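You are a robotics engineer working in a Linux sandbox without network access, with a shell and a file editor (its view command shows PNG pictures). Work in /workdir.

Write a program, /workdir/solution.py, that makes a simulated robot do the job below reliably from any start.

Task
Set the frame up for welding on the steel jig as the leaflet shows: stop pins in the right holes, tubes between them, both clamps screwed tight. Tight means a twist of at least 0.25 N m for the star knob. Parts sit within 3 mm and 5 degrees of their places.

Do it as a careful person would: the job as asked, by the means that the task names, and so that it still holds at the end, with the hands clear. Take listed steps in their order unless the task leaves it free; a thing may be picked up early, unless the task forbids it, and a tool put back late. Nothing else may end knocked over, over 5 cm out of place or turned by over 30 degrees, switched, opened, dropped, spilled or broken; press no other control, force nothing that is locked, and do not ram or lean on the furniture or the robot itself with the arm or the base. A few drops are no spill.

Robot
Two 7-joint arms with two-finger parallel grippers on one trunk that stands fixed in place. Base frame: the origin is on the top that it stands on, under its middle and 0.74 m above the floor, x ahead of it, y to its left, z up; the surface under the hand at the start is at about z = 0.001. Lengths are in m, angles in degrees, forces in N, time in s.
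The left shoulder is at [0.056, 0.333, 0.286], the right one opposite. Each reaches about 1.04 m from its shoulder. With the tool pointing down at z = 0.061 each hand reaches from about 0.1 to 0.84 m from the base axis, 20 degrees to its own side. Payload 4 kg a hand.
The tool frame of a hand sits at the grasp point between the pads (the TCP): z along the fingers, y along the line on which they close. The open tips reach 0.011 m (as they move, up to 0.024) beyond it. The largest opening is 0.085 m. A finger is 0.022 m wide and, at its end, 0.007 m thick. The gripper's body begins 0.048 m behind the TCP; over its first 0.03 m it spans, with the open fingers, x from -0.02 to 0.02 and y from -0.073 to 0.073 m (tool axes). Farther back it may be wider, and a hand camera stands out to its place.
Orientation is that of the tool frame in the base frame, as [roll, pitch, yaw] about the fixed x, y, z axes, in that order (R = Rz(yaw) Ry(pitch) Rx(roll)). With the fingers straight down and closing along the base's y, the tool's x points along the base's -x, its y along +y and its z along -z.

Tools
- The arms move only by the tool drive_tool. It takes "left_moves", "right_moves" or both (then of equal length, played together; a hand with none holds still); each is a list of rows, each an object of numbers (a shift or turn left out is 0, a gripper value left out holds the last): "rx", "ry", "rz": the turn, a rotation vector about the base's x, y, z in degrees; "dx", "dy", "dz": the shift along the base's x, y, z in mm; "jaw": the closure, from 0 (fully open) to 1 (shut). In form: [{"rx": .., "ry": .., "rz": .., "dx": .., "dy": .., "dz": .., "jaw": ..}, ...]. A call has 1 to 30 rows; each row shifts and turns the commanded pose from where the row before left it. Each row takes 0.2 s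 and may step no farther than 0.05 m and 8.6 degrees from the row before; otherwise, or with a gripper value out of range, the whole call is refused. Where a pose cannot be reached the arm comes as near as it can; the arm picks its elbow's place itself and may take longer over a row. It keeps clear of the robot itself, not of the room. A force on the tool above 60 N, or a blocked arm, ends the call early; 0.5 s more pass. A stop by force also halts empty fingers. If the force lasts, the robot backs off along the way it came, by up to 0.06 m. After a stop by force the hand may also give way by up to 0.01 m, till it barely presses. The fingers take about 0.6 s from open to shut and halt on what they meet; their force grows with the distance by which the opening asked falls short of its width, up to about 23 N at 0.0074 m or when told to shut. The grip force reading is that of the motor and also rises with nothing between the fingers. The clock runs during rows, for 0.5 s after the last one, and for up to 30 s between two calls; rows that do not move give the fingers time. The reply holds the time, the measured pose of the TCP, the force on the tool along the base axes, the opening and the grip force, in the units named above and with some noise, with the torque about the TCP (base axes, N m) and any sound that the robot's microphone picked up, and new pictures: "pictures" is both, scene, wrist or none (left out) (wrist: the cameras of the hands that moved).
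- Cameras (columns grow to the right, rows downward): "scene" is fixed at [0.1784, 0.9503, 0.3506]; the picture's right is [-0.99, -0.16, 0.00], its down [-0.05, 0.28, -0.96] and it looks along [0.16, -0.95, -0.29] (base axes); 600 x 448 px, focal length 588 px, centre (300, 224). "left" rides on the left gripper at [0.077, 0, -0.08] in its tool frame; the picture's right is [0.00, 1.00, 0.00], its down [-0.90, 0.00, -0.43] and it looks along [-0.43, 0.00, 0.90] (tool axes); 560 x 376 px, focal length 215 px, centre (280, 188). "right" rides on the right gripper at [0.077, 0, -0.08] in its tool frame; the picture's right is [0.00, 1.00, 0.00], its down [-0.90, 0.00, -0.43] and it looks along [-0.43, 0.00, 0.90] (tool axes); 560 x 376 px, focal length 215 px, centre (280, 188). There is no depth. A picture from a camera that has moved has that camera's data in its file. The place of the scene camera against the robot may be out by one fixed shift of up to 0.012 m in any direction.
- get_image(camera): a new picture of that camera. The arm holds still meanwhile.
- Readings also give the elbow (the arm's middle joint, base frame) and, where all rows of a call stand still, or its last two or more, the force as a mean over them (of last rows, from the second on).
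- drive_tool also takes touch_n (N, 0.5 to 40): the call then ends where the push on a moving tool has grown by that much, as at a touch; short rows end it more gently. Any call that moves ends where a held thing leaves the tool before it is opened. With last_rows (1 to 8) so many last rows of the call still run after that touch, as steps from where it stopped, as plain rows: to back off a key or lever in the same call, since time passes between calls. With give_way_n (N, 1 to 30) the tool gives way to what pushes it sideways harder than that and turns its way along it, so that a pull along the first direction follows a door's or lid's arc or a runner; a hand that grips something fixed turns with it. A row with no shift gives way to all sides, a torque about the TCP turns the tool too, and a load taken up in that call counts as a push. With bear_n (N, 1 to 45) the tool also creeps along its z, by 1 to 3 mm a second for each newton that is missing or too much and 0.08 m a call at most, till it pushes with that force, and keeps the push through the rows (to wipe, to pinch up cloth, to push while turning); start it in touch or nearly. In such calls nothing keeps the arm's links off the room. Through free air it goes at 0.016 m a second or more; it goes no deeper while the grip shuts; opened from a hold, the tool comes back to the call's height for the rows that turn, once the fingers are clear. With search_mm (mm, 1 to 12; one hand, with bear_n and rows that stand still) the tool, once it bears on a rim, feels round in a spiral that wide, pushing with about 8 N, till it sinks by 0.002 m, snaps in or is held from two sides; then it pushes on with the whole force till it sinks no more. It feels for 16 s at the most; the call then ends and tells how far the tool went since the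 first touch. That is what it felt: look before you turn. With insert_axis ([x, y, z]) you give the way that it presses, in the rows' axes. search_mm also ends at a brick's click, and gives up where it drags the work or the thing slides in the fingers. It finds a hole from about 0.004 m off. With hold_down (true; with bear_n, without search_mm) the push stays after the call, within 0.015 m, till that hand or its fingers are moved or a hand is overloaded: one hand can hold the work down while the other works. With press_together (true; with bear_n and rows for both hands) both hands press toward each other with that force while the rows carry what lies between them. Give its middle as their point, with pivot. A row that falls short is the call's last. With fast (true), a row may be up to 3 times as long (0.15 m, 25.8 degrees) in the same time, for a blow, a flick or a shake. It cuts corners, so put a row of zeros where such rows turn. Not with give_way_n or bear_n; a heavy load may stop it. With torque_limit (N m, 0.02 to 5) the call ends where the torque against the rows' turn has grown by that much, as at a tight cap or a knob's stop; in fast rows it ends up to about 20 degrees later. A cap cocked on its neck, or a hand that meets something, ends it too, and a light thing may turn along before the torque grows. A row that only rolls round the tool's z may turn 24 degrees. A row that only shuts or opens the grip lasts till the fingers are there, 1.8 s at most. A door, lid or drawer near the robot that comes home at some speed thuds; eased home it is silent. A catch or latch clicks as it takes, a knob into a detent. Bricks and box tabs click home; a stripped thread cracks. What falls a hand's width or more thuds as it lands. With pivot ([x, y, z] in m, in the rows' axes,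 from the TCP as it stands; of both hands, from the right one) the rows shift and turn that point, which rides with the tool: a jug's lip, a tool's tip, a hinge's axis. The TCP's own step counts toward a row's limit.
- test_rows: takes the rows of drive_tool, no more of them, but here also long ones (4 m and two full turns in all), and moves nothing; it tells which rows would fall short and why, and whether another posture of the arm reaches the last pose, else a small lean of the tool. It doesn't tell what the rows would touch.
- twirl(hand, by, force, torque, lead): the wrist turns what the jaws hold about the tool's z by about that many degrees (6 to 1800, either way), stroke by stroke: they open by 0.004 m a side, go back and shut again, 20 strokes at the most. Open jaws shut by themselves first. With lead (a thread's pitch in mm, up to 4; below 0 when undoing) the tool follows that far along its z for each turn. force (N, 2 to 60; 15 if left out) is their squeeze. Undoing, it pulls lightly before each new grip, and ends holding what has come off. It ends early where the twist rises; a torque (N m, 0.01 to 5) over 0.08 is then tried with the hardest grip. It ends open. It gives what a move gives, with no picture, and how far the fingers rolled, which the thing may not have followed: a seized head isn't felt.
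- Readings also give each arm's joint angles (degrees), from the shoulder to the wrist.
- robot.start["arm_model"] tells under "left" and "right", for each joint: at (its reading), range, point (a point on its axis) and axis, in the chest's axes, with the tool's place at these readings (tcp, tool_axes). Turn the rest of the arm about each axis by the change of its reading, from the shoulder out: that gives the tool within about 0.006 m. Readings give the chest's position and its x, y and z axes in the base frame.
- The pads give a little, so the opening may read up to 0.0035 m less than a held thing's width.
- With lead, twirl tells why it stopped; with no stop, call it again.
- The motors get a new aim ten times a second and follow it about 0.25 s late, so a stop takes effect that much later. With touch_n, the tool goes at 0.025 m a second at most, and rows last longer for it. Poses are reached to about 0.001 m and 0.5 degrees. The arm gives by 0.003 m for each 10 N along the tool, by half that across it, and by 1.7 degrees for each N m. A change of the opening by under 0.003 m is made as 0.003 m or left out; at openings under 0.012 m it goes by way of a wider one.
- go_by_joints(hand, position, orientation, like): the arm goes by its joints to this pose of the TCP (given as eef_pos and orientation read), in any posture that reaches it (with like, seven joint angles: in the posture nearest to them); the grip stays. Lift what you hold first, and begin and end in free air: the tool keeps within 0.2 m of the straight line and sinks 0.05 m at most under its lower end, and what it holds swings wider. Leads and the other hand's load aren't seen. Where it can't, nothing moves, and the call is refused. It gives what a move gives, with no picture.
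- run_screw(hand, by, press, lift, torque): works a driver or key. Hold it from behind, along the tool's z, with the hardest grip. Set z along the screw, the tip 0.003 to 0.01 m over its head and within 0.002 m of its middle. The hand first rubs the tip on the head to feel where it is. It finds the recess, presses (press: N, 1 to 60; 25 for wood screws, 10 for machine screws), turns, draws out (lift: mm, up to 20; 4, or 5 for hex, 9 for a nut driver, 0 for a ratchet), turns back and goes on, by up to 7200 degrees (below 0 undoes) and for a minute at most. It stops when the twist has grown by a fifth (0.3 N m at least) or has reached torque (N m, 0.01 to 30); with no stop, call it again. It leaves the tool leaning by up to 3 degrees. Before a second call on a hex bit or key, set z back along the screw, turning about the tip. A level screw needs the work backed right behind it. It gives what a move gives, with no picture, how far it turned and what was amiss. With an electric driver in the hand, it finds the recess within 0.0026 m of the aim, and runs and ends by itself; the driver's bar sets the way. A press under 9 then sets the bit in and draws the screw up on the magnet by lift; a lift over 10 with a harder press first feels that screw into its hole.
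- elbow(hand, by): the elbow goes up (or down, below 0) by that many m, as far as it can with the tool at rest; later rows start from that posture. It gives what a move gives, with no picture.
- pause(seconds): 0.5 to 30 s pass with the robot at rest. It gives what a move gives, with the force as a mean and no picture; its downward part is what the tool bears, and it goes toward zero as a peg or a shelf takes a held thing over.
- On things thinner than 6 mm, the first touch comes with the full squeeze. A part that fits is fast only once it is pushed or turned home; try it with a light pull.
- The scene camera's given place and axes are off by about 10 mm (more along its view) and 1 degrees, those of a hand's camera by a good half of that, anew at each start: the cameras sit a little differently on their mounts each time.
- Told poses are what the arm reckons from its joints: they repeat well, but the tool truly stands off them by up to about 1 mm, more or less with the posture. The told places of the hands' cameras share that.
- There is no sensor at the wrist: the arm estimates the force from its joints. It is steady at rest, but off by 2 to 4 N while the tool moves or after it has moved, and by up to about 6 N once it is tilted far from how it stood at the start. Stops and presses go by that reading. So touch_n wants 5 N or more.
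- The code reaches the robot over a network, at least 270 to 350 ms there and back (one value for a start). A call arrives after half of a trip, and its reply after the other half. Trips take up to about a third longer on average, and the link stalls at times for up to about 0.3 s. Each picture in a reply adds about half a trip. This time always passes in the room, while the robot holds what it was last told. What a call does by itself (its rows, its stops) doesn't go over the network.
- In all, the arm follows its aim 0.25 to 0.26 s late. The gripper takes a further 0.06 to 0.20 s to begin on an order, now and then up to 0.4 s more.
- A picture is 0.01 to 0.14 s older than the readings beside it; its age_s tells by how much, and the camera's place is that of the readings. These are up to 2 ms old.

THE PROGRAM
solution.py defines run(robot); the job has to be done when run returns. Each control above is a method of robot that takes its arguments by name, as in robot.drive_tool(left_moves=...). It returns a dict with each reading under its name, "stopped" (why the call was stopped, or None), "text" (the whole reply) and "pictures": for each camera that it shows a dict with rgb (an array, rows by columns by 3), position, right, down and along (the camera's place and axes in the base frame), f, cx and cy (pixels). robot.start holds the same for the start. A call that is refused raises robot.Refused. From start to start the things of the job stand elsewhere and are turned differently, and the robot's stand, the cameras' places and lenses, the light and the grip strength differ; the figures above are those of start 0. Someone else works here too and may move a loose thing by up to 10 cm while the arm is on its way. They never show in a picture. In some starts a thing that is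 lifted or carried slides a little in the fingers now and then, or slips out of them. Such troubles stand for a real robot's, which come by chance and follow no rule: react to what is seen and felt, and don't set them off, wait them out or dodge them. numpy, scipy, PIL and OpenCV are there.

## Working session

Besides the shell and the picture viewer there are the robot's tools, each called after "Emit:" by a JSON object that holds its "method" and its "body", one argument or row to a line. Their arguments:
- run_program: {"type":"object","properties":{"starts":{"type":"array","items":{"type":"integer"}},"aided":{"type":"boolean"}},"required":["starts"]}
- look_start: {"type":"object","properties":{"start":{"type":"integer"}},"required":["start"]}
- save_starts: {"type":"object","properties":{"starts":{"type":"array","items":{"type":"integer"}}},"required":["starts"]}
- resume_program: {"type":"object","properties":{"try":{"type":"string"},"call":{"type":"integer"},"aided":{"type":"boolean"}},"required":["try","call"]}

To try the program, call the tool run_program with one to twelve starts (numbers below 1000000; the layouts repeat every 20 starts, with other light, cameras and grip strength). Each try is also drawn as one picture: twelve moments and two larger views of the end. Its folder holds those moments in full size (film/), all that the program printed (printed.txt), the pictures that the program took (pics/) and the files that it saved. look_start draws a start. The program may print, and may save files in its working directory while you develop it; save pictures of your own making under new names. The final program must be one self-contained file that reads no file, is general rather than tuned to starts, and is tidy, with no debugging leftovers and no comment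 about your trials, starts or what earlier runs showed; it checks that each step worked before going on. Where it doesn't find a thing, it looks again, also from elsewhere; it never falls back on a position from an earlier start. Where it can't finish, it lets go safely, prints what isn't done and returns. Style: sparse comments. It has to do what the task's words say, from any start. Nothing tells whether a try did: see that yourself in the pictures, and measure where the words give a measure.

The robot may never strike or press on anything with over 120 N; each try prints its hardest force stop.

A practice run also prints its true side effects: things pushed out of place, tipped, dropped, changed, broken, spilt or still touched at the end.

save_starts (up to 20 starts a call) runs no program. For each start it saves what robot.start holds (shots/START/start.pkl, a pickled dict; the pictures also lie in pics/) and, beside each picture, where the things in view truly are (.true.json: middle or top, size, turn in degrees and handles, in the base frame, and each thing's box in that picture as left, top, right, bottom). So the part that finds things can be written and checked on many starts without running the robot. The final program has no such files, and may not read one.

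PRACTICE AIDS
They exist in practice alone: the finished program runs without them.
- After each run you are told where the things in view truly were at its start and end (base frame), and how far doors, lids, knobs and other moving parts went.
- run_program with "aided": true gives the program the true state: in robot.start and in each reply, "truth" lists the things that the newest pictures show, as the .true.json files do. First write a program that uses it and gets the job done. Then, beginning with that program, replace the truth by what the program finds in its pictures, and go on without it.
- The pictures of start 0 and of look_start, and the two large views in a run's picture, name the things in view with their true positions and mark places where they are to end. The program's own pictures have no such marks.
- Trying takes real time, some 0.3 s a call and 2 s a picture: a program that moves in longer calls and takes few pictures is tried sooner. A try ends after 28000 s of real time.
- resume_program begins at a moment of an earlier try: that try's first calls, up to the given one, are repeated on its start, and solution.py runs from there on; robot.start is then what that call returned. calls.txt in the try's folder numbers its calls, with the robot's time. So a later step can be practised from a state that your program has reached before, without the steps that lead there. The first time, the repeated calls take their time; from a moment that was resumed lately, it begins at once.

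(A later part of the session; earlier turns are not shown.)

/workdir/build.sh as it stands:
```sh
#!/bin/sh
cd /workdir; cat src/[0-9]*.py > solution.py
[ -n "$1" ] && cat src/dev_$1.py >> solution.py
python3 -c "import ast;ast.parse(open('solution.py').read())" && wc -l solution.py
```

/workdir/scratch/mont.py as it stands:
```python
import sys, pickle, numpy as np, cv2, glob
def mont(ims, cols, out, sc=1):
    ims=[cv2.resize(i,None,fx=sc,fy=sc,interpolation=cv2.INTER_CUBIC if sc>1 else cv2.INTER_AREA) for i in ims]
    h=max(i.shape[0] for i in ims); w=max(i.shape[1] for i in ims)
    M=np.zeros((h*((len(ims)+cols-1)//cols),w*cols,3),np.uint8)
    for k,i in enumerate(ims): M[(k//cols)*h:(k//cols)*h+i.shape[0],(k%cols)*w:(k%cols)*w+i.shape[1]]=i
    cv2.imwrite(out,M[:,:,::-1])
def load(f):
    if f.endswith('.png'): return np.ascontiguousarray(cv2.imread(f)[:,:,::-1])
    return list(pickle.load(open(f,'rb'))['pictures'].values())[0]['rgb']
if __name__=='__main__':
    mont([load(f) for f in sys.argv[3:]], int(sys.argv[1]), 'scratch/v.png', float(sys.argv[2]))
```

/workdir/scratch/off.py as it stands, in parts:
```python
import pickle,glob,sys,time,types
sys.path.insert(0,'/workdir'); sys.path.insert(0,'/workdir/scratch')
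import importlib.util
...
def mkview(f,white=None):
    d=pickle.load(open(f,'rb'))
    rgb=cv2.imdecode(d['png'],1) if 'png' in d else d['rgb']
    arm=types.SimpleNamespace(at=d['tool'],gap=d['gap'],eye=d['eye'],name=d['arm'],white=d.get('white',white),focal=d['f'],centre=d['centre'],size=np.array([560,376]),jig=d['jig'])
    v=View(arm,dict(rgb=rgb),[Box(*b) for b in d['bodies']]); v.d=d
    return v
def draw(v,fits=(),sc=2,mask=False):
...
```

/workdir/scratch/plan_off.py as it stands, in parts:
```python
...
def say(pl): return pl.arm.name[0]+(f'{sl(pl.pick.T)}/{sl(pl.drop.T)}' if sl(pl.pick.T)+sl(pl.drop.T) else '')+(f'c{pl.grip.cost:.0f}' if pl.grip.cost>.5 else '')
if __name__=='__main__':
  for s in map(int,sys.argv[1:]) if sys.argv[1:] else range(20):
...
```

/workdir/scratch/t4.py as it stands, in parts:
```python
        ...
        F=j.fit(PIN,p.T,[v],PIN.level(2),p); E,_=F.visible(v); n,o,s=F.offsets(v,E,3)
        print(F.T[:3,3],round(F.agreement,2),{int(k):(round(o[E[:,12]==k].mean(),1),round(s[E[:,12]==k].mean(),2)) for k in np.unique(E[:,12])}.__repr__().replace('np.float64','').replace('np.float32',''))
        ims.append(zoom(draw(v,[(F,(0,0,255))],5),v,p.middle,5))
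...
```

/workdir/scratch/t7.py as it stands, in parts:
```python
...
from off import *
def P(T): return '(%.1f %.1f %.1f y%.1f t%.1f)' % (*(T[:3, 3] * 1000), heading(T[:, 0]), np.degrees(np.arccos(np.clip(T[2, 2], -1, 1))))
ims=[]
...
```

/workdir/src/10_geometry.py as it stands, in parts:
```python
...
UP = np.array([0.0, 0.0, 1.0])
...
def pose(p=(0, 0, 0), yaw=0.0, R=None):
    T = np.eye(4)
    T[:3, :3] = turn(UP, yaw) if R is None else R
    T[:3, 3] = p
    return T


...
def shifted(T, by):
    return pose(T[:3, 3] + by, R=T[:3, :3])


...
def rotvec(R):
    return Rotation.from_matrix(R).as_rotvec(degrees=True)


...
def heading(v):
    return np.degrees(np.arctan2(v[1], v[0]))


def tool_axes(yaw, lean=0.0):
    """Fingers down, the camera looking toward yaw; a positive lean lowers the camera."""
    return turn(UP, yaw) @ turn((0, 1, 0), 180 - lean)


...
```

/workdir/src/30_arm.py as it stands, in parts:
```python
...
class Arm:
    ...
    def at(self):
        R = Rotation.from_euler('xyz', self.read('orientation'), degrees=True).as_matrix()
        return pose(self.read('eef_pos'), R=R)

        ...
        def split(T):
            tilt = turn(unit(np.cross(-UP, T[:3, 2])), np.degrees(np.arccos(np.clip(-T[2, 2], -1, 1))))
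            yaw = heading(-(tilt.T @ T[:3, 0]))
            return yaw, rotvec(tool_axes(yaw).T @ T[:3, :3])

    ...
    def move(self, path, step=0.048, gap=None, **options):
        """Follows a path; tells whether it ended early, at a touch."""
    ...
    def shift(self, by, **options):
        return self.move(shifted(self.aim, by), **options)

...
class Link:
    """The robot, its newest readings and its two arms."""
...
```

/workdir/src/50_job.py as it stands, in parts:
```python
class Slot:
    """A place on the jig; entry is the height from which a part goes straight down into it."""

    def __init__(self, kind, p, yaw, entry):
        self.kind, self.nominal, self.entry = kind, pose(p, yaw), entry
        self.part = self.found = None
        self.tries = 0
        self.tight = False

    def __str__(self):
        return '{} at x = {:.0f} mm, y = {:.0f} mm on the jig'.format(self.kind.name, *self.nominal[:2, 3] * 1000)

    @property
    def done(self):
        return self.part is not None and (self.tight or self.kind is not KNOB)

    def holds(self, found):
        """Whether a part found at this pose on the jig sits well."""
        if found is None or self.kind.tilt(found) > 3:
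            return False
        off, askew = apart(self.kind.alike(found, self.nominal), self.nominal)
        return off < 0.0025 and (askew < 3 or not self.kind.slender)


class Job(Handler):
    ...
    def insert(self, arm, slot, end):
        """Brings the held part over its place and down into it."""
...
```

```bash
cd /workdir && show(){ grep -v -e '  part' -e homed -e '# joints' runs/$1/log.txt | awk -F'[[ ]' -v a=$2 -v b=$3 '$2>=a && $2<=b' | sed 's/ on the jig//; s/np.float64//g' | cut -c1-${4:-220}; }; echo "--3"; show 011_start3 388 404 260 | head -36; echo "--5"; show 011_start5 455 480 | head -30; echo "--4"; show 011_start4 305 365 | grep -v identify | head -50; declare -f show > scratch/fn.sh
```

```text
--3
[389 715s]   down False [-0.5  0.1 -0.7] [0.6, -0.1, 3.6]
[392 719s]    fit measure clamp bar (381.3 -43.5 60.0 y179.9 t0.0) sh1.00 m0.84 ag0.53 ti0.88 err[ 0.3  0.5 -0.5] yaw0.0 tilt0
[392 719s]    fit measure clamp bar (381.1 -43.6 60.0 y179.9 t0.0) sh1.00 m0.80 ag0.40 ti0.88 err[ 0.1  0.4 -0.5] yaw0.0 tilt0
[392 719s] INSPECT [('clamp', '(1.1 0.3 0.0 y179.8 t0.0)'), ('clamp', '(0.7 0.2 0.0 y-179.7 t0.0)')]
[392 719s] == star knob at x = 0 mm, y = 50 mm try 1 cpu 57
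[392 719s] plan star knob (181.8 338.8 -0.0 y54.7 t0.0) ('right', 'pick', '(181.8 338.8 32.3 y-5.3 t180.0)', 'drop', '(380.2 56.1 117.0 y-59.9 t180.0)', 'gap', (0.0525), 'cost', (2.3), 'G', array([-0.   ,  0.   ,  0.032]))
[395 730s]   no travel right (181.8 338.8 117.3 y-5.3 t180.0) [-61.7, 15.2, 0.8, 91.9, -0.3, 73.0, 0.6]
[395 730s]   no travel right (181.8 338.8 117.3 y-5.3 t180.0) [-61.7, 15.2, 0.8, 91.9, -0.3, 73.0, 0.6]
[395 730s]   no travel right (181.8 338.8 87.3 y-5.3 t180.0) [-61.7, 15.2, 0.8, 91.9, -0.3, 73.0, 0.6]
[395 730s]   no travel right (181.8 338.8 87.3 y-5.3 t180.0) [-61.7, 15.2, 0.8, 91.9, -0.3, 73.0, 0.6]
[395 730s] pick False gap 0.032 [-0.4, 0.8, -0.6]
[395 730s] plan star knob (181.8 338.8 -0.0 y54.7 t0.0) ('right', 'pick', '(181.8 338.8 32.3 y9.7 t180.0)', 'drop', '(380.2 56.1 117.0 y-44.9 t180.0)', 'gap', (0.0525), 'cost', (2.5), 'G', array([-0.   , -0.   ,  0.032]))
[395 730s]   no travel right (181.8 338.8 117.3 y9.7 t180.0) [-61.7, 15.2, 0.8, 91.9, -0.3, 73.0, 0.6]
[395 730s]   no travel right (181.8 338.8 117.3 y9.7 t180.0) [-61.7, 15.2, 0.8, 91.9, -0.3, 73.0, 0.6]
[395 730s]   no travel right (181.8 338.8 87.3 y9.7 t180.0) [-61.7, 15.2, 0.8, 91.9, -0.3, 73.0, 0.6]
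[395 730s]   no travel right (181.8 338.8 87.3 y9.7 t180.0) [-61.7, 15.2, 0.8, 91.9, -0.3, 73.0, 0.6]
[395 730s] pick False gap 0.032 [-0.4, 0.8, -0.6]
[395 730s] plan star knob (181.8 338.8 -0.0 y54.7 t0.0) ('right', 'pick', '(181.8 338.8 32.3 y-35.3 t180.0)', 'drop', '(380.2 56.1 117.0 y-29.9 t180.0)', 'gap', (0.0525), 'cost', (2.6), 'G', array([-0.   , -0.   ,  0.032]))
[395 730s]   no travel right (181.8 338.8 117.3 y-35.3 t180.0) [-61.7, 15.2, 0.8, 91.9, -0.3, 73.0, 0.6]
[395 730s]   no travel right (181.8 338.8 117.3 y-35.3 t180.0) [-61.7, 15.2, 0.8, 91.9, -0.3, 73.0, 0.6]
[395 730s]   no travel right (181.8 338.8 87.3 y-35.3 t180.0) [-61.7, 15.2, 0.8, 91.9, -0.3, 73.0, 0.6]
[395 730s]   no travel right (181.8 338.8 87.3 y-35.3 t180.0) [-61.7, 15.2, 0.8, 91.9, -0.3, 73.0, 0.6]
[395 730s] pick False gap 0.032 [-0.4, 0.8, -0.6]
[395 730s] plan star knob (181.8 338.8 -0.0 y54.7 t0.0) ('right', 'pick', '(181.8 338.8 32.3 y54.7 t180.0)', 'drop', '(380.2 56.1 117.0 y0.1 t180.0)', 'gap', (0.0525), 'cost', (2.6), 'G', array([-0.   ,  0.   ,  0.032]))
[395 730s]   no travel right (181.8 338.8 117.3 y54.7 t180.0) [-61.7, 15.2, 0.8, 91.9, -0.3, 73.0, 0.6]
[395 730s]   no travel right (181.8 338.8 117.3 y54.7 t180.0) [-61.7, 15.2, 0.8, 91.9, -0.3, 73.0, 0.6]
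[395 730s]   no travel right (181.8 338.8 87.3 y54.7 t180.0) [-61.7, 15.2, 0.8, 91.9, -0.3, 73.0, 0.6]
[395 730s]   no travel right (181.8 338.8 87.3 y54.7 t180.0) [-61.7, 15.2, 0.8, 91.9, -0.3, 73.0, 0.6]
[395 730s] pick False gap 0.032 [-0.4, 0.8, -0.6]
[395 730s] plan star knob (181.8 338.8 -0.0 y54.7 t0.0) ('right', 'pick', '(181.8 338.8 32.3 y24.7 t180.0)', 'drop', '(380.2 56.1 117.0 y-29.9 t180.0)', 'gap', (0.0525), 'cost', (2.7), 'G', array([-0.   , -0.   ,  0.032]))
[395 730s]   no travel right (181.8 338.8 117.3 y24.7 t180.0) [-61.7, 15.2, 0.8, 91.9, -0.3, 73.0, 0.6]
[395 730s]   no travel right (181.8 338.8 117.3 y24.7 t180.0) [-61.7, 15.2, 0.8, 91.9, -0.3, 73.0, 0.6]
[395 730s]   no travel right (181.8 338.8 87.3 y24.7 t180.0) [-61.7, 15.2, 0.8, 91.9, -0.3, 73.0, 0.6]
[395 730s]   no travel right (181.8 338.8 87.3 y24.7 t180.0) [-61.7, 15.2, 0.8, 91.9, -0.3, 73.0, 0.6]
[395 730s] pick False gap 0.032 [-0.4, 0.8, -0.6]
[395 730s] plan star knob (181.8 338.8 -0.0 y54.7 t0.0) ('right', 'pick', '(181.8 338.8 32.3 y-20.3 t180.0)', 'drop', '(380.2 56.1 117.0 y-14.9 t180.0)', 'gap', (0.0525), 'cost', (2.8), 'G', array([-0.   , -0.   ,  0.032]))
--5
[455 1044s]   view tighten left [0.381 0.075 0.285] [  2  19 -34 110  13  54  44]
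[455 1044s] TIGHT star knob at x = 0 mm, y = 50 mm True (0.3 49.7 40.0 y18.4 t0.0)
[455 1044s] == star knob at x = 0 mm, y = -50 mm try 1 cpu 81
[455 1044s] plan star knob (269.4 545.1 -0.0 y5.0 t0.0) ('left', 'pick', '(269.4 545.1 32.3 y-55.0 t180.0)', 'drop', '(380.5 55.2 117.0 y-120.0 t180.0)', 'gap', (0.0525), 'cost', (0.7), 'G', array([-0.   ,  0.   ,  0.032
[458 1049s]   view pick left [0.31  0.475 0.21 ] [-58  18 -15 128   8  34  93]
[458 1049s]    fit spot star knob (269.3 545.3 0.0 y3.2 t0.0) sh1.00 m0.97 ag0.95 ti0.26 no truth
[458 1049s]    fit spot star knob (269.3 545.3 -0.0 y3.3 t0.0) sh1.00 m0.98 ag0.96 ti0.26 no truth
[461 1053s]   view seek left [0.287 0.535 0.297] [-85  12 -16 124 -22  49 114]
[461 1053s]   sightings 11 [('(270.4 546.4 3.6 y3.8 t3.0)', (0.94)), ('(271.9 548.3 4.5 y-56.0 t8.3)', (0.93))]
[464 1063s]   view seek left [0.337 0.431 0.229] [-53  16 -20 127   8  39  87]
[464 1063s]   sightings 3 [('(282.2 524.6 28.0 y-151.1 t94.2)', (0.67)), ('(282.1 525.6 14.9 y-159.6 t68.1)', (0.58))]
[464 1063s]    fit identify star knob (269.2 545.7 0.2 y3.9 t1.3) sh1.00 m0.95 ag0.94 ti0.52 no truth
[464 1063s]    fit identify star knob (269.3 545.6 0.2 y-56.2 t1.1) sh1.00 m0.95 ag0.92 ti0.52 no truth
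[464 1063s]    fit identify star knob (283.1 534.3 18.8 y-130.4 t91.3) sh1.00 m0.66 ag0.55 ti0.58 no truth
[464 1063s]    fit identify star knob (269.3 545.6 0.2 y-56.2 t1.2) sh1.00 m0.95 ag0.92 ti0.52 no truth
[464 1063s]    fit identify star knob (280.8 529.2 23.0 y-149.0 t97.2) sh1.00 m0.68 ag0.60 ti0.54 no truth
[464 1063s]    fit identify star knob (277.1 533.3 7.2 y-164.3 t51.4) sh1.00 m0.70 ag0.58 ti0.75 no truth
[464 1063s]    fit levelled star knob (269.6 545.2 -0.0 y4.0 t0.0) sh1.00 m0.95 ag0.94 ti0.52 no truth
[464 1063s] SEEK star knob [0.269 0.545 0.013] ('(269.6 545.2 -0.0 y4.0 t0.0)', 'no truth')
[464 1063s] TROUBLE in pick : the star knob is not where it was
[468 1076s]   view inspect left [0.382 0.042 0.258] [ 20  22  -4 119 -30  35  91]
[468 1076s] INSPECT [('clamp', '(-0.7 0.4 0.0 y179.5 t0.0)')]
[468 1076s] == star knob at x = 0 mm, y = -50 mm try 2 cpu 94
[468 1076s] plan star knob (269.6 545.2 -0.0 y4.0 t0.0) ('left', 'pick', '(269.6 545.2 32.3 y-56.0 t180.0)', 'drop', '(380.5 55.2 117.0 y-120.0 t180.0)', 'gap', (0.0525), 'cost', (0.8), 'G', array([-0.   ,  0.   ,  0.032
[472 1086s]   view pick left [0.309 0.475 0.209] [-46  17   0 129   0  34 102]
[472 1086s]    fit spot star knob (269.5 545.1 0.0 y3.2 t0.0) sh1.00 m0.97 ag0.95 ti0.32 no truth
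[472 1086s]    fit spot star knob (269.5 545.1 -0.0 y3.3 t0.0) sh1.00 m0.97 ag0.95 ti0.32 no truth
[475 1090s]   view seek left [0.288 0.535 0.297] [-70  11   1 124 -26  51 118]
[475 1090s]   sightings 8 [('(269.5 547.6 2.8 y3.3 t5.3)', (0.96)), ('(271.7 547.3 4.2 y-57.3 t6.5)', (0.95))]
[478 1099s]   view seek left [0.336 0.431 0.228] [-41  14  -5 128   2  38  94]
--4
[305 603s]   view pick right [0.442 0.23  0.245] [ 53  54 -20  48  16  80 -66]
[305 603s]    fit spot long tube (373.6 230.3 0.0 y-177.1 t0.0) sh1.00 m1.00 ag1.00 ti0.95 err[ 0.6 -1.7 -0.5] yaw-177.0 tilt0
[309 609s] pick True gap 0.0249 [0.5, 0.5, 0.6]
[311 612s]   # drive_tool ['stopped in row 11 (right hand): the held thing left the tool; the commanded pose is now the measured one']
[311 612s] TROUBLE in travel : the long tube slipped out
[316 620s]   view seek right [0.324 0.089 0.296] [ 57  15   0 115  -2  30   4]
[316 620s]   sightings 14 [('(366.7 162.9 50.0 y-117.1 t85.6)', (1.0)), ('(380.2 136.2 52.5 y62.9 t91.1)', (0.9))]
[323 650s]   view seek left [0.458 0.111 0.332] [ 28  13  -1 100   0  67   1]
[323 650s]   sightings 12 [('(390.2 150.9 48.1 y62.9 t89.8)', (0.93)), ('(369.1 164.3 48.4 y-116.3 t90.1)', (0.9))]
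[323 650s] SEEK long tube [0.344 0.125 0.108] ('(388.4 150.1 44.3 y62.9 t91.3)', 'err[ 0.2 -2.2 -4. ] yaw-117.0 tilt90')
[326 663s]   view inspect left [ 0.48  -0.01   0.268] [ 38  28  -3  91   2  62 -12]
[326 663s] INSPECT [('long ', '(-0.3 -1.3 0.0 y0.0 t0.0)')]
[326 663s] == long tube at x = -74 mm, y = 0 mm try 2 cpu 74
[326 663s] plan long tube (388.4 150.1 44.3 y62.9 t91.3) None
[326 663s] DETOUR long tube (388.4 150.1 44.3 y62.9 t91.3) ('left', 'pick', '(388.8 179.7 69.3 y62.6 t165.3)', 'drop', '(180.6 166.8 33.0 y-78.1 t126.5)', 'gap', (0.037), 'cost', (12.9), 'G', array([ 0.027, -0.025,  0.01
[329 674s]   view pick left [0.425 0.259 0.259] [ 25  15  16 111 -22  60 -60]
[329 674s]    fit spot long tube (389.4 149.3 46.3 y63.2 t91.2) sh1.00 m1.00 ag1.00 ti0.89 err[ 1.2 -3.1 -1.9] yaw-117.0 tilt90
[333 680s] pick True gap 0.0253 [-0.3, 1.7, 0.5]
[337 693s]   view set_down left [0.141 0.081 0.122] [ 97  47 -25 140  55  65 -96]
[337 693s]    fit in_hand long tube (194.7 193.5 65.4 y-91.1 t38.1) sh0.33 m1.00 ag1.00 ti0.75 err[ 1.4  2.5 -0.8] yaw89.0 tilt142
[337 693s]   in hand True (-17.2 12.7 33.1 y0.3 t90.1) jig (-0.5 0.4 0.0 y0.1 t0.0)
[339 699s]   down True [-275.2  165.1  -27.6] [-0.7, 1.1, 2.1]
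[341 702s]   # drive_tool ["left hand out of reach, approached as far as the arm can: row 1 (row 1: the arm would meet the robot's body; short by 0.042 m and 0.0 degrees)"]
[341 702s] TROUBLE in shift : the left arm did not get there: 
[345 715s]   view inspect left [0.426 0.002 0.269] [ 57  22   1 110  26  40 -75]
[345 715s] INSPECT [('long ', '(-0.1 -1.5 0.0 y0.1 t0.0)')]
[345 715s] == long tube at x = -74 mm, y = 0 mm try 3 cpu 84
[345 715s] plan long tube (193.5 194.4 7.4 y-90.0 t37.6) ('left', 'pick', '(214.6 194.4 34.7 y-90.0 t142.4)', 'drop', '(308.7 3.8 69.5 y-89.9 t180.0)', 'gap', (0.037), 'cost', (7.2), 'G', array([ 0.   , -0.   ,  0.034]))
[349 725s]   view pick left [0.342 0.123 0.202] [ 18  35   1 104 -11  78  79]
[349 725s]    fit spot long tube (199.3 197.1 5.8 y-89.9 t38.2) sh0.83 m0.34 ag0.17 ti0.69 err[-7.9  6.1  2.6] yaw90.0 tilt90
[349 725s]    fit spot long tube (199.8 202.3 5.6 y-88.9 t41.4) sh0.83 m0.25 ag0.14 ti0.81 err[-6.9 11.2  2. ] yaw90.0 tilt90
[357 749s]   view seek right [0.222 0.158 0.297] [ 55  24  -3 100 -22  48  76]
[357 749s]   sightings 12 [('(202.8 192.3 14.6 y-90.1 t88.7)', (1.0)), ('(227.9 192.3 15.1 y89.9 t91.4)', (1.0))]
[360 763s]   view seek right [0.26  0.271 0.296] [ 83  40  20  67 -13  75  -4]
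[360 763s]   sightings 5 [('(202.3 190.1 15.7 y-90.3 t94.3)', (1.0)), ('(227.3 190.1 13.6 y89.7 t85.7)', (1.0))]
[360 763s] SEEK long tube [0.201 0.194 0.017] ('(202.5 190.6 13.7 y-90.2 t91.2)', 'err[ 0.  -0.5  0.4] yaw90.0 tilt90')
[360 763s] TROUBLE in pick : the long tube is not where it was
[364 779s]   view inspect right [0.48  0.014 0.269] [ 40  29   0  91   0  61 -11]
[364 779s] INSPECT [('long ', '(-0.1 -1.4 0.0 y0.1 t0.0)')]
[364 779s] == long tube at x = -74 mm, y = 0 mm try 4 cpu 105
[364 779s] plan long tube (202.5 190.6 13.7 y-90.2 t91.2) None
[364 779s] DETOUR long tube (202.5 190.6 13.7 y-90.2 t91.2) ('right', 'pick', '(215.6 190.5 39.4 y89.8 t178.8)', 'drop', '(180.0 153.5 33.6 y90.0 t128.0)', 'gap', (0.037), 'cost', (9.6), 'G', array([-0.   , -0.026,  0.01
```

```bash
cd /workdir && ls runs/011_start0/v03[2-9]* runs/011_start0/v05[01]* | xargs -n1 basename | tr '\n' ' '; cat > scratch/sh.py <<'EOF'
import sys,glob; sys.path.insert(0,'/workdir/scratch')
from off import *
import PIL.Image
def sheet(ims,out,cols=3):
    h,w=ims[0].shape[:2]; ims=[cv2.resize(i,(w,h)) for i in ims]; ims+= [ims[0]*0]*(-len(ims)%cols)
    PIL.Image.fromarray(np.vstack([np.hstack(ims[i:i+cols]) for i in range(0,len(ims),cols)])).save(out)
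def V(run,n): return mkview(glob.glob(f'/workdir/runs/{run}/v{int(n):04d}_*.pkl')[0])
def P(T): return '(%.1f %.1f %.1f y%.1f t%.1f)' % (*(T[:3, 3] * 1000), heading(T[:, 0]), np.degrees(np.arccos(np.clip(T[2, 2], -1, 1))))
if __name__=='__main__':
    ims=[]
    for a in sys.argv[1:]:
        run,ns=a.split(':')
        for n in ns.split(','):
            im=draw(V(run,n),sc=1); cv2.putText(im,f'{run} {n}',(5,15),0,.5,(255,255,0)); ims.append(im)
    sheet(ims,'/workdir/scratch/sh.png',3 if len(ims)>4 else 2)
EOF
python3 scratch/sh.py 011_start0:323,329,384,387,503,514 011_start5:458,461,464
```

```text
v0323_insert.pkl v0329_insert.pkl v0336_insert.pkl v0343_insert.pkl v0348_insert.pkl v0354_insert.pkl v0359_insert.pkl v0366_insert.pkl v0378_seek.pkl v0381_seek.pkl v0384_inspect.pkl v0387_inspect.pkl v0390_seek.pkl v0394_seek.pkl v0500_seek.pkl v0503_pick.pkl v0514_pick.pkl v0517_seek.pkl 
```

View /workdir/scratch/sh.png

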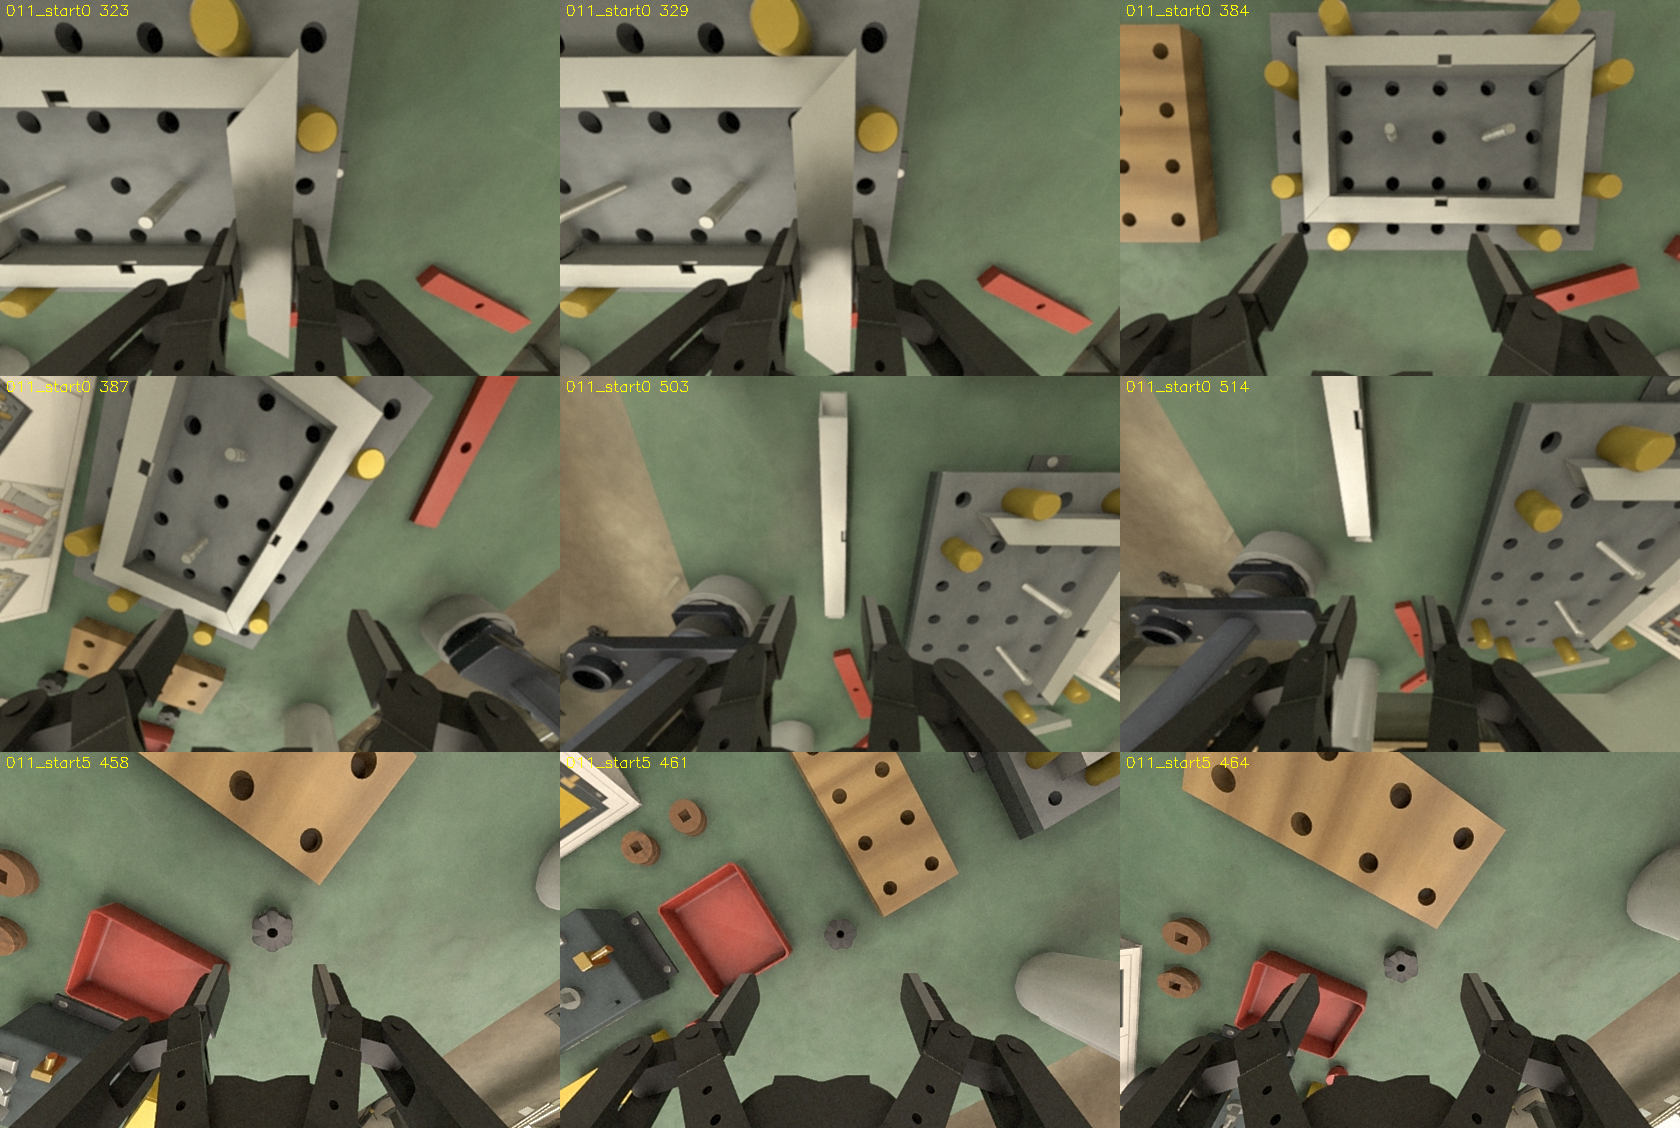

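```bash
cd /workdir && . scratch/fn.sh; f(){ grep -v -e identify -e '  view' -e 'in.hand' -e 'no travel'; }; echo "--3"; show 011_start3 105 135 | f | head -14; echo "--4"; show 011_start4 155 200 | f| head -24; echo "--5"; show 011_start5 158 180 | f | head -12;  show 011_start5 228 246 | f | head -12; echo --0;  show 011_start0 503 643 190 | f | grep -v -e sightings -e ' down ' | head -60
```

```text
--3
[107 223s] pick True gap 0.0248 [1.6, -1.0, -0.1]
[109 225s]   # drive_tool ['stopped in row 4 (left hand): the held thing left the tool; the commanded pose is now the measured one']
[109 225s] TROUBLE in travel : the stop pin slipped out
[113 230s]   sightings 5 [('(473.1 364.0 26.1 y16.2 t0.7)', (1.0)), ('(469.9 310.7 21.2 y8.9 t5.6)', (0.81))]
[116 238s]   sightings 3 [('(472.2 306.3 25.8 y3.8 t0.5)', (1.0)), ('(457.6 366.7 45.3 y-18.3 t21.1)', (0.6))]
[116 238s]    fit levelled stop pin (472.0 306.2 26.0 y3.0 t0.0) sh1.00 m1.00 ag1.00 ti0.98 err[-1.   0.2 -0. ] yaw-93.0 tilt0
[116 238s] SEEK stop pin [0.474 0.272 0.071] ('(472.0 306.2 26.0 y3.0 t0.0)', 'err[-1.   0.2 -0. ] yaw-93.0 tilt0')
[116 238s] INSPECT []
[116 238s] == stop pin at x = 100 mm, y = -100 mm try 2 cpu 31
[116 238s] plan stop pin (472.0 306.2 26.0 y3.0 t0.0) ('left', 'pick', '(472.0 306.2 55.0 y-57.0 t180.0)', 'drop', '(480.3 -93.8 64.0 y-104.9 t180.0)', 'gap', (0.037), 'cost', (0.2), 'G', array([-0.   ,  0.   ,  0.029]))
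[120 249s]    fit spot stop pin (471.9 306.5 26.0 y13.6 t0.0) sh1.00 m1.00 ag1.00 ti0.61 err[-1.1  0.5  0. ] yaw-93.0 tilt0
[124 254s] pick True gap 0.0248 [3.0, -1.0, 0.9]
[132 269s]   down False [ 0.   0.5 -1. ] [0.0, 0.8, 2.4]
[135 274s] INSPECT [('stop ', '(0.5 -0.5 -0.0 y79.2 t0.0)')]
--4
[157 344s] pick True gap 0.0249 [-1.6, -0.5, 0.0]
[159 347s]   # drive_tool ['stopped in row 4 (left hand): the held thing left the tool; the commanded pose is now the measured one']
[159 347s] TROUBLE in travel : the stop pin slipped out
[163 352s]   sightings 8 [('(476.5 306.7 24.0 y2.2 t0.5)', (1.0)), ('(480.3 347.5 49.1 y-28.1 t11.8)', (0.9))]
[166 363s]   sightings 8 [('(476.6 305.6 24.3 y-3.5 t0.4)', (1.0)), ('(413.9 364.5 24.8 y-6.4 t0.6)', (1.0))]
[166 363s]    fit levelled stop pin (476.6 306.1 26.0 y19.1 t0.0) sh1.00 m1.00 ag1.00 ti0.98 err[1.6 1.1 0. ] yaw-89.0 tilt0
[166 363s] SEEK stop pin [0.476 0.271 0.083] ('(476.6 306.1 26.0 y19.1 t0.0)', 'err[1.6 1.1 0. ] yaw-89.0 tilt0')
[166 363s] INSPECT []
[166 363s] == stop pin at x = 100 mm, y = -100 mm try 2 cpu 41
[166 363s] plan stop pin (476.6 306.1 26.0 y19.1 t0.0) ('left', 'pick', '(476.6 306.1 55.0 y64.1 t180.0)', 'drop', '(483.4 -95.7 64.0 y15.1 t180.0)', 'gap', (0.037), 'cost', (0.1), 'G', array([-0.   ,  0.   ,  0.029]))
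[169 372s]    fit spot stop pin (476.9 306.6 26.0 y22.1 t0.0) sh1.00 m1.00 ag1.00 ti0.96 err[1.9 1.6 0. ] yaw-89.0 tilt0
[173 377s] pick True gap 0.0249 [-1.0, -0.3, 0.3]
[181 392s]   down True [ 0.  -0.1  0.1] [-0.2, 0.0, -1.5]
[184 395s] INSPECT [('stop ', '(-0.2 -0.2 -0.0 y179.6 t0.0)')]
[184 395s] == stop pin at x = -100 mm, y = -100 mm try 1 cpu 43
[184 395s] plan stop pin (290.1 305.7 26.0 y0.9 t0.0) ('right', 'pick', '(290.1 305.7 55.0 y-44.1 t180.0)', 'drop', '(283.4 -96.3 64.0 y-59.9 t180.0)', 'gap', (0.037), 'cost', (2.1), 'G', array([-0.   ,  0.   ,  0.029]))
[191 418s]    fit spot stop pin (288.4 305.2 26.0 y7.8 t0.0) sh1.00 m1.00 ag1.00 ti0.90 err[ 0.4 -0.8 -0. ] yaw-90.0 tilt0
[195 423s] pick True gap 0.0249 [0.6, 0.1, -0.1]
--5
[160 316s] pick True gap 0.0247 [-0.6, -0.9, 2.5]
[162 318s]   # drive_tool ['stopped in row 4 (left hand): the held thing left the tool; the commanded pose is now the measured one']
[162 318s] TROUBLE in travel : the stop pin slipped out
[166 324s]   sightings 12 [('(287.1 463.2 24.7 y11.5 t0.6)', (1.0)), ('(288.1 464.5 27.4 y14.0 t0.9)', (1.0))]
[169 335s]   sightings 4 [('(287.2 464.6 22.7 y8.3 t0.7)', (1.0)), ('(342.9 460.4 65.8 y35.2 t11.4)', (0.55))]
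[169 335s]    fit levelled stop pin (287.5 464.0 26.0 y136.6 t0.0) sh1.00 m0.99 ag0.98 ti0.94 err[-0.5  0.   0. ] yaw-86.0 tilt0
[169 335s] SEEK stop pin [0.299 0.437 0.083] ('(287.5 464.0 26.0 y136.6 t0.0)', 'err[-0.5  0.   0. ] yaw-86.0 tilt0')
[169 335s] INSPECT []
[169 335s] == stop pin at x = -100 mm, y = 100 mm try 2 cpu 37
[169 335s] plan stop pin (287.5 464.0 26.0 y136.6 t0.0) ('left', 'pick', '(287.5 464.0 55.0 y-58.4 t180.0)', 'drop', '(280.4 205.1 64.0 y-120.0 t180.0)', 'gap', (0.037), 'cost', (0.4), 'G', array([-0.   ,  0.   ,  0.029]
[172 343s]    fit spot stop pin (287.5 464.0 26.0 y131.9 t0.0) sh1.00 m1.00 ag1.00 ti0.64 err[-0.5  0.   0. ] yaw-86.0 tilt0
[176 349s] pick True gap 0.0247 [-0.1, -0.9, -0.8]
[230 433s] pick True gap 0.0247 [0.2, 0.1, -1.4]
[232 435s]   # drive_tool ['stopped in row 4 (left hand): the held thing left the tool; the commanded pose is now the measured one']
[232 435s] TROUBLE in travel : the long tube slipped out
[239 451s]   sightings 8 [('(337.3 326.3 1.2 y-178.2 t2.5)', (1.0)), ('(338.6 325.2 26.7 y2.0 t177.3)', (1.0))]
[245 476s]   sightings 10 [('(340.0 326.4 3.0 y-178.3 t2.1)', (0.9)), ('(347.2 314.5 14.7 y1.6 t84.5)', (0.89))]
[245 476s] SEEK long tube [0.339 0.323 0.097] ('(337.7 325.8 -0.4 y-178.3 t1.3)', 'err[-0.2  0.6 -0.9] yaw-178.0 tilt0')
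[245 476s] INSPECT []
[245 476s] == long tube at x = 74 mm, y = 0 mm try 2 cpu 61
[245 476s] plan long tube (337.7 325.8 -0.4 y-178.3 t1.3) ('left', 'pick', '(337.9 325.3 26.1 y1.7 t178.7)', 'drop', '(455.0 105.2 61.5 y-90.0 t180.0)', 'gap', (0.037), 'cost', (1.5), 'G', array([-0.   ,  0.   ,  0.027])
--0
[503 1169s]    fit spot long tube (139.5 113.5 12.5 y89.9 t90.0) sh1.00 m0.93 ag0.93 ti0.90 err[-0.   0.5 -0.5] yaw90.0 tilt90
[511 1180s] pick False gap 0.0367 [1.5, 1.6, -1.4]
[511 1180s] DETOUR long tube (139.5 113.5 12.5 y89.9 t90.0) ('right', 'pick', '(152.0 100.2 37.6 y89.9 t165.0)', 'drop', '(180.1 141.0 33.0 y78.1 t126.5)', 'gap', (0.037), 'cost', (12.3), 'G
[514 1187s]    fit spot long tube (129.4 114.4 12.5 y91.2 t90.0) sh1.00 m0.17 ag0.10 ti0.07 err[ 27.9 -55.3  -0.5] yaw89.0 tilt90
[514 1187s]    fit spot long tube (126.3 133.1 12.5 y88.9 t90.0) sh1.00 m0.41 ag0.24 ti0.04 err[ 24.8 -37.2  -0.5] yaw89.0 tilt90
[520 1206s]    fit levelled long tube (101.2 169.6 12.5 y88.8 t90.0) sh1.00 m0.97 ag0.95 ti0.86 err[-0.3 -0.7 -0.5] yaw89.0 tilt90
[520 1206s] SEEK long tube [0.152 0.113 0.012] ('(101.2 169.6 12.5 y88.8 t90.0)', 'err[-0.3 -0.7 -0.5] yaw89.0 tilt90')
[520 1206s] TROUBLE in pick : the long tube is not where it was
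[523 1222s]    fit measure long tube (456.2 4.7 35.0 y89.9 t0.0) sh1.00 m0.80 ag0.40 ti0.93 err[ 0.2 -0.3 -0.5] yaw90.0 tilt0
[523 1222s]    fit measure long tube (456.2 4.7 35.0 y89.9 t0.0) sh1.00 m0.81 ag0.41 ti0.93 err[ 0.2 -0.3 -0.5] yaw90.0 tilt0
[523 1222s]    fit measure short tube (382.0 129.4 35.0 y179.5 t0.0) sh1.00 m0.61 ag0.31 ti0.96 err[-0.  -0.6 -0.5] yaw180.0 tilt0
[523 1222s]    fit measure short tube (382.0 129.4 35.0 y179.6 t0.0) sh1.00 m0.61 ag0.31 ti0.96 err[ 0.  -0.6 -0.5] yaw180.0 tilt0
[526 1227s]    fit measure short tube (382.2 129.4 35.0 y179.6 t0.0) sh1.00 m0.80 ag0.41 ti0.95 err[ 0.2 -0.6 -0.5] yaw180.0 tilt0
[526 1227s]    fit measure short tube (382.1 129.4 35.0 y179.7 t0.0) sh1.00 m0.80 ag0.41 ti0.95 err[ 0.1 -0.6 -0.5] yaw180.0 tilt0
[526 1227s] INSPECT [('long ', '(0.1 -1.7 -0.0 y-0.1 t0.0)'), ('short', '(-0.8 -1.2 0.0 y-0.3 t0.0)')]
[526 1227s] == long tube at x = -74 mm, y = 0 mm try 7 cpu 221
[526 1227s] plan long tube (101.2 169.6 12.5 y88.8 t90.0) None
[526 1227s] DETOUR long tube (101.2 169.6 12.5 y88.8 t90.0) ('right', 'pick', '(113.7 169.3 38.5 y88.8 t180.0)', 'drop', '(139.4 114.4 33.6 y90.0 t128.0)', 'gap', (0.037), 'cost', (8.7), 'G'
[529 1235s]    fit spot long tube (101.2 169.5 12.5 y88.7 t90.0) sh1.00 m0.96 ag0.96 ti0.75 err[-0.3 -0.8 -0.5] yaw89.0 tilt90
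[533 1242s] pick True gap 0.0248 [2.8, 1.0, -2.1]
[543 1268s] SEEK long tube [0.113 0.169 0.012] ('(100.6 169.9 13.1 y88.6 t91.5)', 'err[ 0.1 -0.4 -0.2] yaw89.0 tilt90')
[543 1268s] == long tube at x = -74 mm, y = 0 mm try 8 cpu 242
[543 1268s] plan long tube (100.6 169.9 13.1 y88.6 t91.5) None
[543 1268s] DETOUR long tube (100.6 169.9 13.1 y88.6 t91.5) ('right', 'pick', '(113.8 169.6 38.8 y88.6 t178.5)', 'drop', '(139.4 114.4 33.6 y90.0 t128.0)', 'gap', (0.037), 'cost', (8.9), 'G'
[546 1286s]    fit spot long tube (100.8 169.7 14.6 y88.5 t90.8) sh1.00 m0.93 ag0.93 ti0.74 err[ 0.3 -0.6  1.5] yaw89.0 tilt90
[550 1292s] pick True gap 0.0248 [2.8, 2.0, -1.6]
[561 1324s] SEEK long tube [0.114 0.17  0.014] ('(101.5 169.9 13.5 y88.6 t92.4)', 'err[-0.  -0.4 -0. ] yaw89.0 tilt90')
[561 1324s] == long tube at x = -74 mm, y = 0 mm try 9 cpu 263
[561 1324s] plan long tube (101.5 169.9 13.5 y88.6 t92.4) None
[561 1324s] DETOUR long tube (101.5 169.9 13.5 y88.6 t92.4) ('left', 'pick', '(113.4 102.9 38.0 y-92.0 t164.8)', 'drop', '(164.2 181.1 33.0 y101.9 t126.5)', 'gap', (0.037), 'cost', (17.0), '
[568 1358s]    fit spot long tube (102.1 168.2 13.2 y88.6 t90.3) sh1.00 m0.98 ag0.98 ti0.89 err[ 0.6 -2.1  0.1] yaw89.0 tilt90
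[572 1364s] pick True gap 0.0253 [0.8, 1.0, 2.4]
[574 1369s]   # drive_tool ['stopped in row 4 (left hand): the held thing left the tool; the commanded pose is now the measured one']
[574 1369s] TROUBLE in travel : the long tube slipped out
[586 1411s] SEEK long tube [0.115 0.168 0.118] ('(102.1 166.7 12.6 y89.2 t88.8)', 'err[ 0.6 -0.4 -0.2] yaw89.0 tilt90')
[589 1423s]    fit measure long tube (456.2 4.5 35.0 y90.0 t0.0) sh1.00 m0.81 ag0.41 ti0.93 err[ 0.2 -0.5 -0.5] yaw90.0 tilt0
[589 1423s]    fit measure long tube (456.2 4.5 35.0 y90.0 t0.0) sh1.00 m0.81 ag0.41 ti0.93 err[ 0.2 -0.5 -0.5] yaw90.0 tilt0
[589 1423s]    fit measure short tube (382.1 129.5 35.0 y179.8 t0.0) sh1.00 m0.65 ag0.32 ti0.96 err[ 0.1 -0.5 -0.5] yaw180.0 tilt0
[589 1423s]    fit measure short tube (382.0 129.5 35.0 y179.7 t0.0) sh1.00 m0.65 ag0.32 ti0.96 err[ 0.  -0.5 -0.5] yaw180.0 tilt0
[592 1428s]    fit measure short tube (382.2 129.3 35.0 y179.7 t0.0) sh1.00 m0.80 ag0.41 ti0.96 err[ 0.2 -0.7 -0.5] yaw180.0 tilt0
[592 1428s]    fit measure short tube (382.3 129.3 35.0 y179.7 t0.0) sh1.00 m0.80 ag0.41 ti0.96 err[ 0.3 -0.7 -0.5] yaw180.0 tilt0
[592 1428s] INSPECT [('long ', '(-0.2 -1.8 -0.0 y-0.1 t0.0)'), ('short', '(-1.0 -1.1 0.0 y-0.3 t0.0)')]
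[592 1428s] == long tube at x = -74 mm, y = 0 mm try 10 cpu 289
[592 1428s] plan long tube (102.1 166.7 12.6 y89.2 t88.8) None
[592 1428s] DETOUR long tube (102.1 166.7 12.6 y89.2 t88.8) ('right', 'pick', '(114.1 166.7 38.8 y89.2 t178.7)', 'drop', '(139.4 114.4 33.6 y90.0 t128.0)', 'gap', (0.037), 'cost', (8.8), 'G'
[595 1436s]    fit spot long tube (102.2 168.0 14.8 y89.2 t90.5) sh1.00 m0.90 ag0.90 ti0.79 err[0.7 0.8 1.7] yaw89.0 tilt90
[599 1442s] pick True gap 0.0248 [1.3, 2.0, -1.7]
[608 1466s] SEEK long tube [0.115 0.168 0.015] ('(103.6 166.8 11.5 y89.4 t87.4)', 'err[ 1.  -0.3 -0.9] yaw89.0 tilt90')
[608 1466s] == long tube at x = -74 mm, y = 0 mm try 11 cpu 312
[608 1466s] plan long tube (103.6 166.8 11.5 y89.4 t87.4) None
[608 1466s] DETOUR long tube (103.6 166.8 11.5 y89.4 t87.4) ('right', 'pick', '(114.9 166.7 38.1 y89.4 t177.4)', 'drop', '(179.4 114.3 33.6 y90.0 t128.0)', 'gap', (0.037), 'cost', (9.2), 'G'
[611 1485s]    fit spot long tube (103.0 166.7 14.4 y89.1 t90.0) sh1.00 m0.92 ag0.92 ti0.77 err[ 0.5 -0.5  1.4] yaw89.0 tilt90
[615 1491s] pick True gap 0.0248 [0.3, 1.8, -1.4]
[624 1513s] SEEK long tube [0.116 0.167 0.014] ('(104.2 166.8 12.2 y89.3 t87.9)', 'err[ 0.7 -0.3 -0.4] yaw89.0 tilt90')
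[624 1513s] == long tube at x = -74 mm, y = 0 mm try 12 cpu 331
[624 1513s] plan long tube (104.2 166.8 12.2 y89.3 t87.9) None
[624 1513s] DETOUR long tube (104.2 166.8 12.2 y89.3 t87.9) ('right', 'pick', '(115.8 166.6 38.6 y89.3 t177.9)', 'drop', '(139.4 114.4 33.6 y90.0 t128.0)', 'gap', (0.037), 'cost', (9.0), 'G'
[627 1530s]    fit spot long tube (103.6 167.0 14.5 y89.1 t89.9) sh1.00 m0.94 ag0.94 ti0.79 err[ 0.1 -0.2  1.5] yaw89.0 tilt90
[631 1537s] pick True gap 0.0248 [0.3, 3.0, -2.5]
[640 1559s] SEEK long tube [0.117 0.167 0.015] ('(128.8 166.5 12.3 y-91.2 t86.8)', 'err[ 0.3 -0.3  0. ] yaw89.0 tilt90')
```

```bash
cd /workdir && cat > src/dev_arm.py <<'EOF'


def run(robot):
    link = Link(robot); arm = link.arms[0]
    out = open('log.txt', 'w'); np.set_printoptions(precision=2, suppress=True)
    def say(tag, T): print(tag, 'aim', (arm.aim[:3, 3] - T[:3, 3]) * 1000, 'err', (arm.at[:3, 3] - arm.aim[:3, 3]) * 1000, rotvec(arm.at[:3, :3] @ arm.aim[:3, :3].T), file=out, flush=True)
    for p, yaw in (((0.38, -0.12, 0.2), 0), ((0.42, 0.1, 0.2), 60)):
        T = pose(p, R=tool_axes(yaw + 180)); arm.move(T); say('arrive', T)
        for k in range(3): arm.move(arm.aim); say('zero', T)
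        for k in range(6): arm.shift((0, 0, -0.003)); say('down', T)
        for d in [(0, 1, 0)] * 7 + [(0, -1, 0)] * 9 + [(1, 0, 0)] * 7 + [(-1, 0, 0)] * 9:
            arm.shift(np.array(d) * 0.0003); say('step', T)
        for d in ((1, 0, 0), (-1, 0, 0), (0, 1, 0), (0, -1, 0), (0, 0, 1), (0, 0, -1)):
            for k in range(2):
                arm.move([shifted(T, np.array(d) * 0.004), T], step=0.002); say(f'from {d}', T)
        for k in range(4):
            arm.move([shifted(T, UP * 0.02), shifted(T, UP * 0.005)]); arm.move(T, step=0.001); say('slow', T)
        for k in range(4):
            c = [shifted(T, (r * np.cos(a), r * np.sin(a), 0)) for r, a in zip(np.linspace(0.002, 0, 16), np.arange(16) * np.pi / 2)]
            arm.move([shifted(T, UP * 0.01), T] + c); say('spiral', T)
EOF
./build.sh arm
```

```text
1664 solution.py
```

Emit:
{"method": "run_program", "body": {
  "starts": [0],
  "aided": true
}}

```text
start 0: the program crashed; ended at 4 s after 1 calls; force stops 0; side effects: none; picture: runs/012_start0/film.png
truly, at the start (base frame, m): stop pin middle [0.288, 0.364, 0.035], turned -90.0 degrees; stop pin middle [0.35, 0.364, 0.035], turned -90.0 degrees; stop pin middle [0.412, 0.364, 0.035], turned -90.0 degrees; stop pin middle [0.474, 0.364, 0.035], turned -90.0 degrees; stop pin middle [0.288, 0.306, 0.035], turned -90.0 degrees; stop pin middle [0.35, 0.306, 0.035], turned -90.0 degrees; stop pin middle [0.412, 0.306, 0.035], turned -90.0 degrees; stop pin middle [0.474, 0.306, 0.035], turned -90.0 degrees; long tube middle [0.296, 0.225, 0.013], turned -172.0 degrees; short tube middle [0.409, -0.299, 0.013], turned 1.0 degrees; long tube middle [0.438, -0.215, 0.013], turned 13.0 degrees; short tube middle [0.427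, -0.349, 0.013], turned 3.0 degrees; cross tube middle [0.442, -0.425, 0.013], turned -62.0 degrees; clamp bar middle [0.187, -0.166, 0.008], turned 108.0 degrees; clamp bar middle [0.21, -0.37, 0.008], turned -120.0 degrees; star knob middle [0.518, 0.448, 0.014], turned 143.0 degrees
truly, at the end (base frame, m): stop pin middle [0.288, 0.364, 0.035], turned -90.0 degrees; stop pin middle [0.35, 0.364, 0.035], turned -90.0 degrees; stop pin middle [0.412, 0.364, 0.035], turned -90.0 degrees; stop pin middle [0.474, 0.364, 0.035], turned -90.0 degrees; stop pin middle [0.288, 0.306, 0.035], turned -90.0 degrees; stop pin middle [0.35, 0.306, 0.035], turned -90.0 degrees; stop pin middle [0.412, 0.306, 0.035], turned -90.0 degrees; stop pin middle [0.474, 0.306, 0.035], turned -90.0 degrees; long tube middle [0.296, 0.225, 0.013], turned -172.0 degrees; short tube middle [0.409, -0.299, 0.013], turned 1.0 degrees; long tube middle [0.438, -0.215, 0.013], turned 13.0 degrees; short tube middle [0.427, -0.349, 0.013], turned 3.0 degrees; cross tube middle [0.442, -0.425, 0.013], turned -62.0 degrees; clamp bar middle [0.187, -0.166, 0.008], turned 108.0 degrees; clamp bar middle [0.21, -0.37, 0.008], turned -120.0 degrees; star knob middle [0.518, 0.448, 0.014], turned 143.0 degrees
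Traceback (most recent call last):
  File "solution.py", line 1652, in run
    T = pose(p, R=tool_axes(yaw + 180)); arm.move(T); say('arrive', T)
                                         ~~~~~~~~^^^
  File "solution.py", line 796, in move
    raise Trouble(f'the {self.name} arm did not get there: {stopped}')
<run_path>.Trouble: the right arm did not get there:
```

```bash
cd /workdir && cat runs/012_start0/log.txt | cut -c1-110; ./build.sh log
```

```text
1727 solution.py
```

```bash
cd /workdir && sed -i 's/tool_axes(yaw + 180)/tool_axes(yaw)/; s/((0.38, -0.12, 0.2), 0), ((0.42, 0.1, 0.2), 60)/((0.38, -0.12, 0.2), 0), ((0.40, 0.08, 0.2), -60)/' src/dev_arm.py && ./build.sh arm
```

```text
1664 solution.py
```

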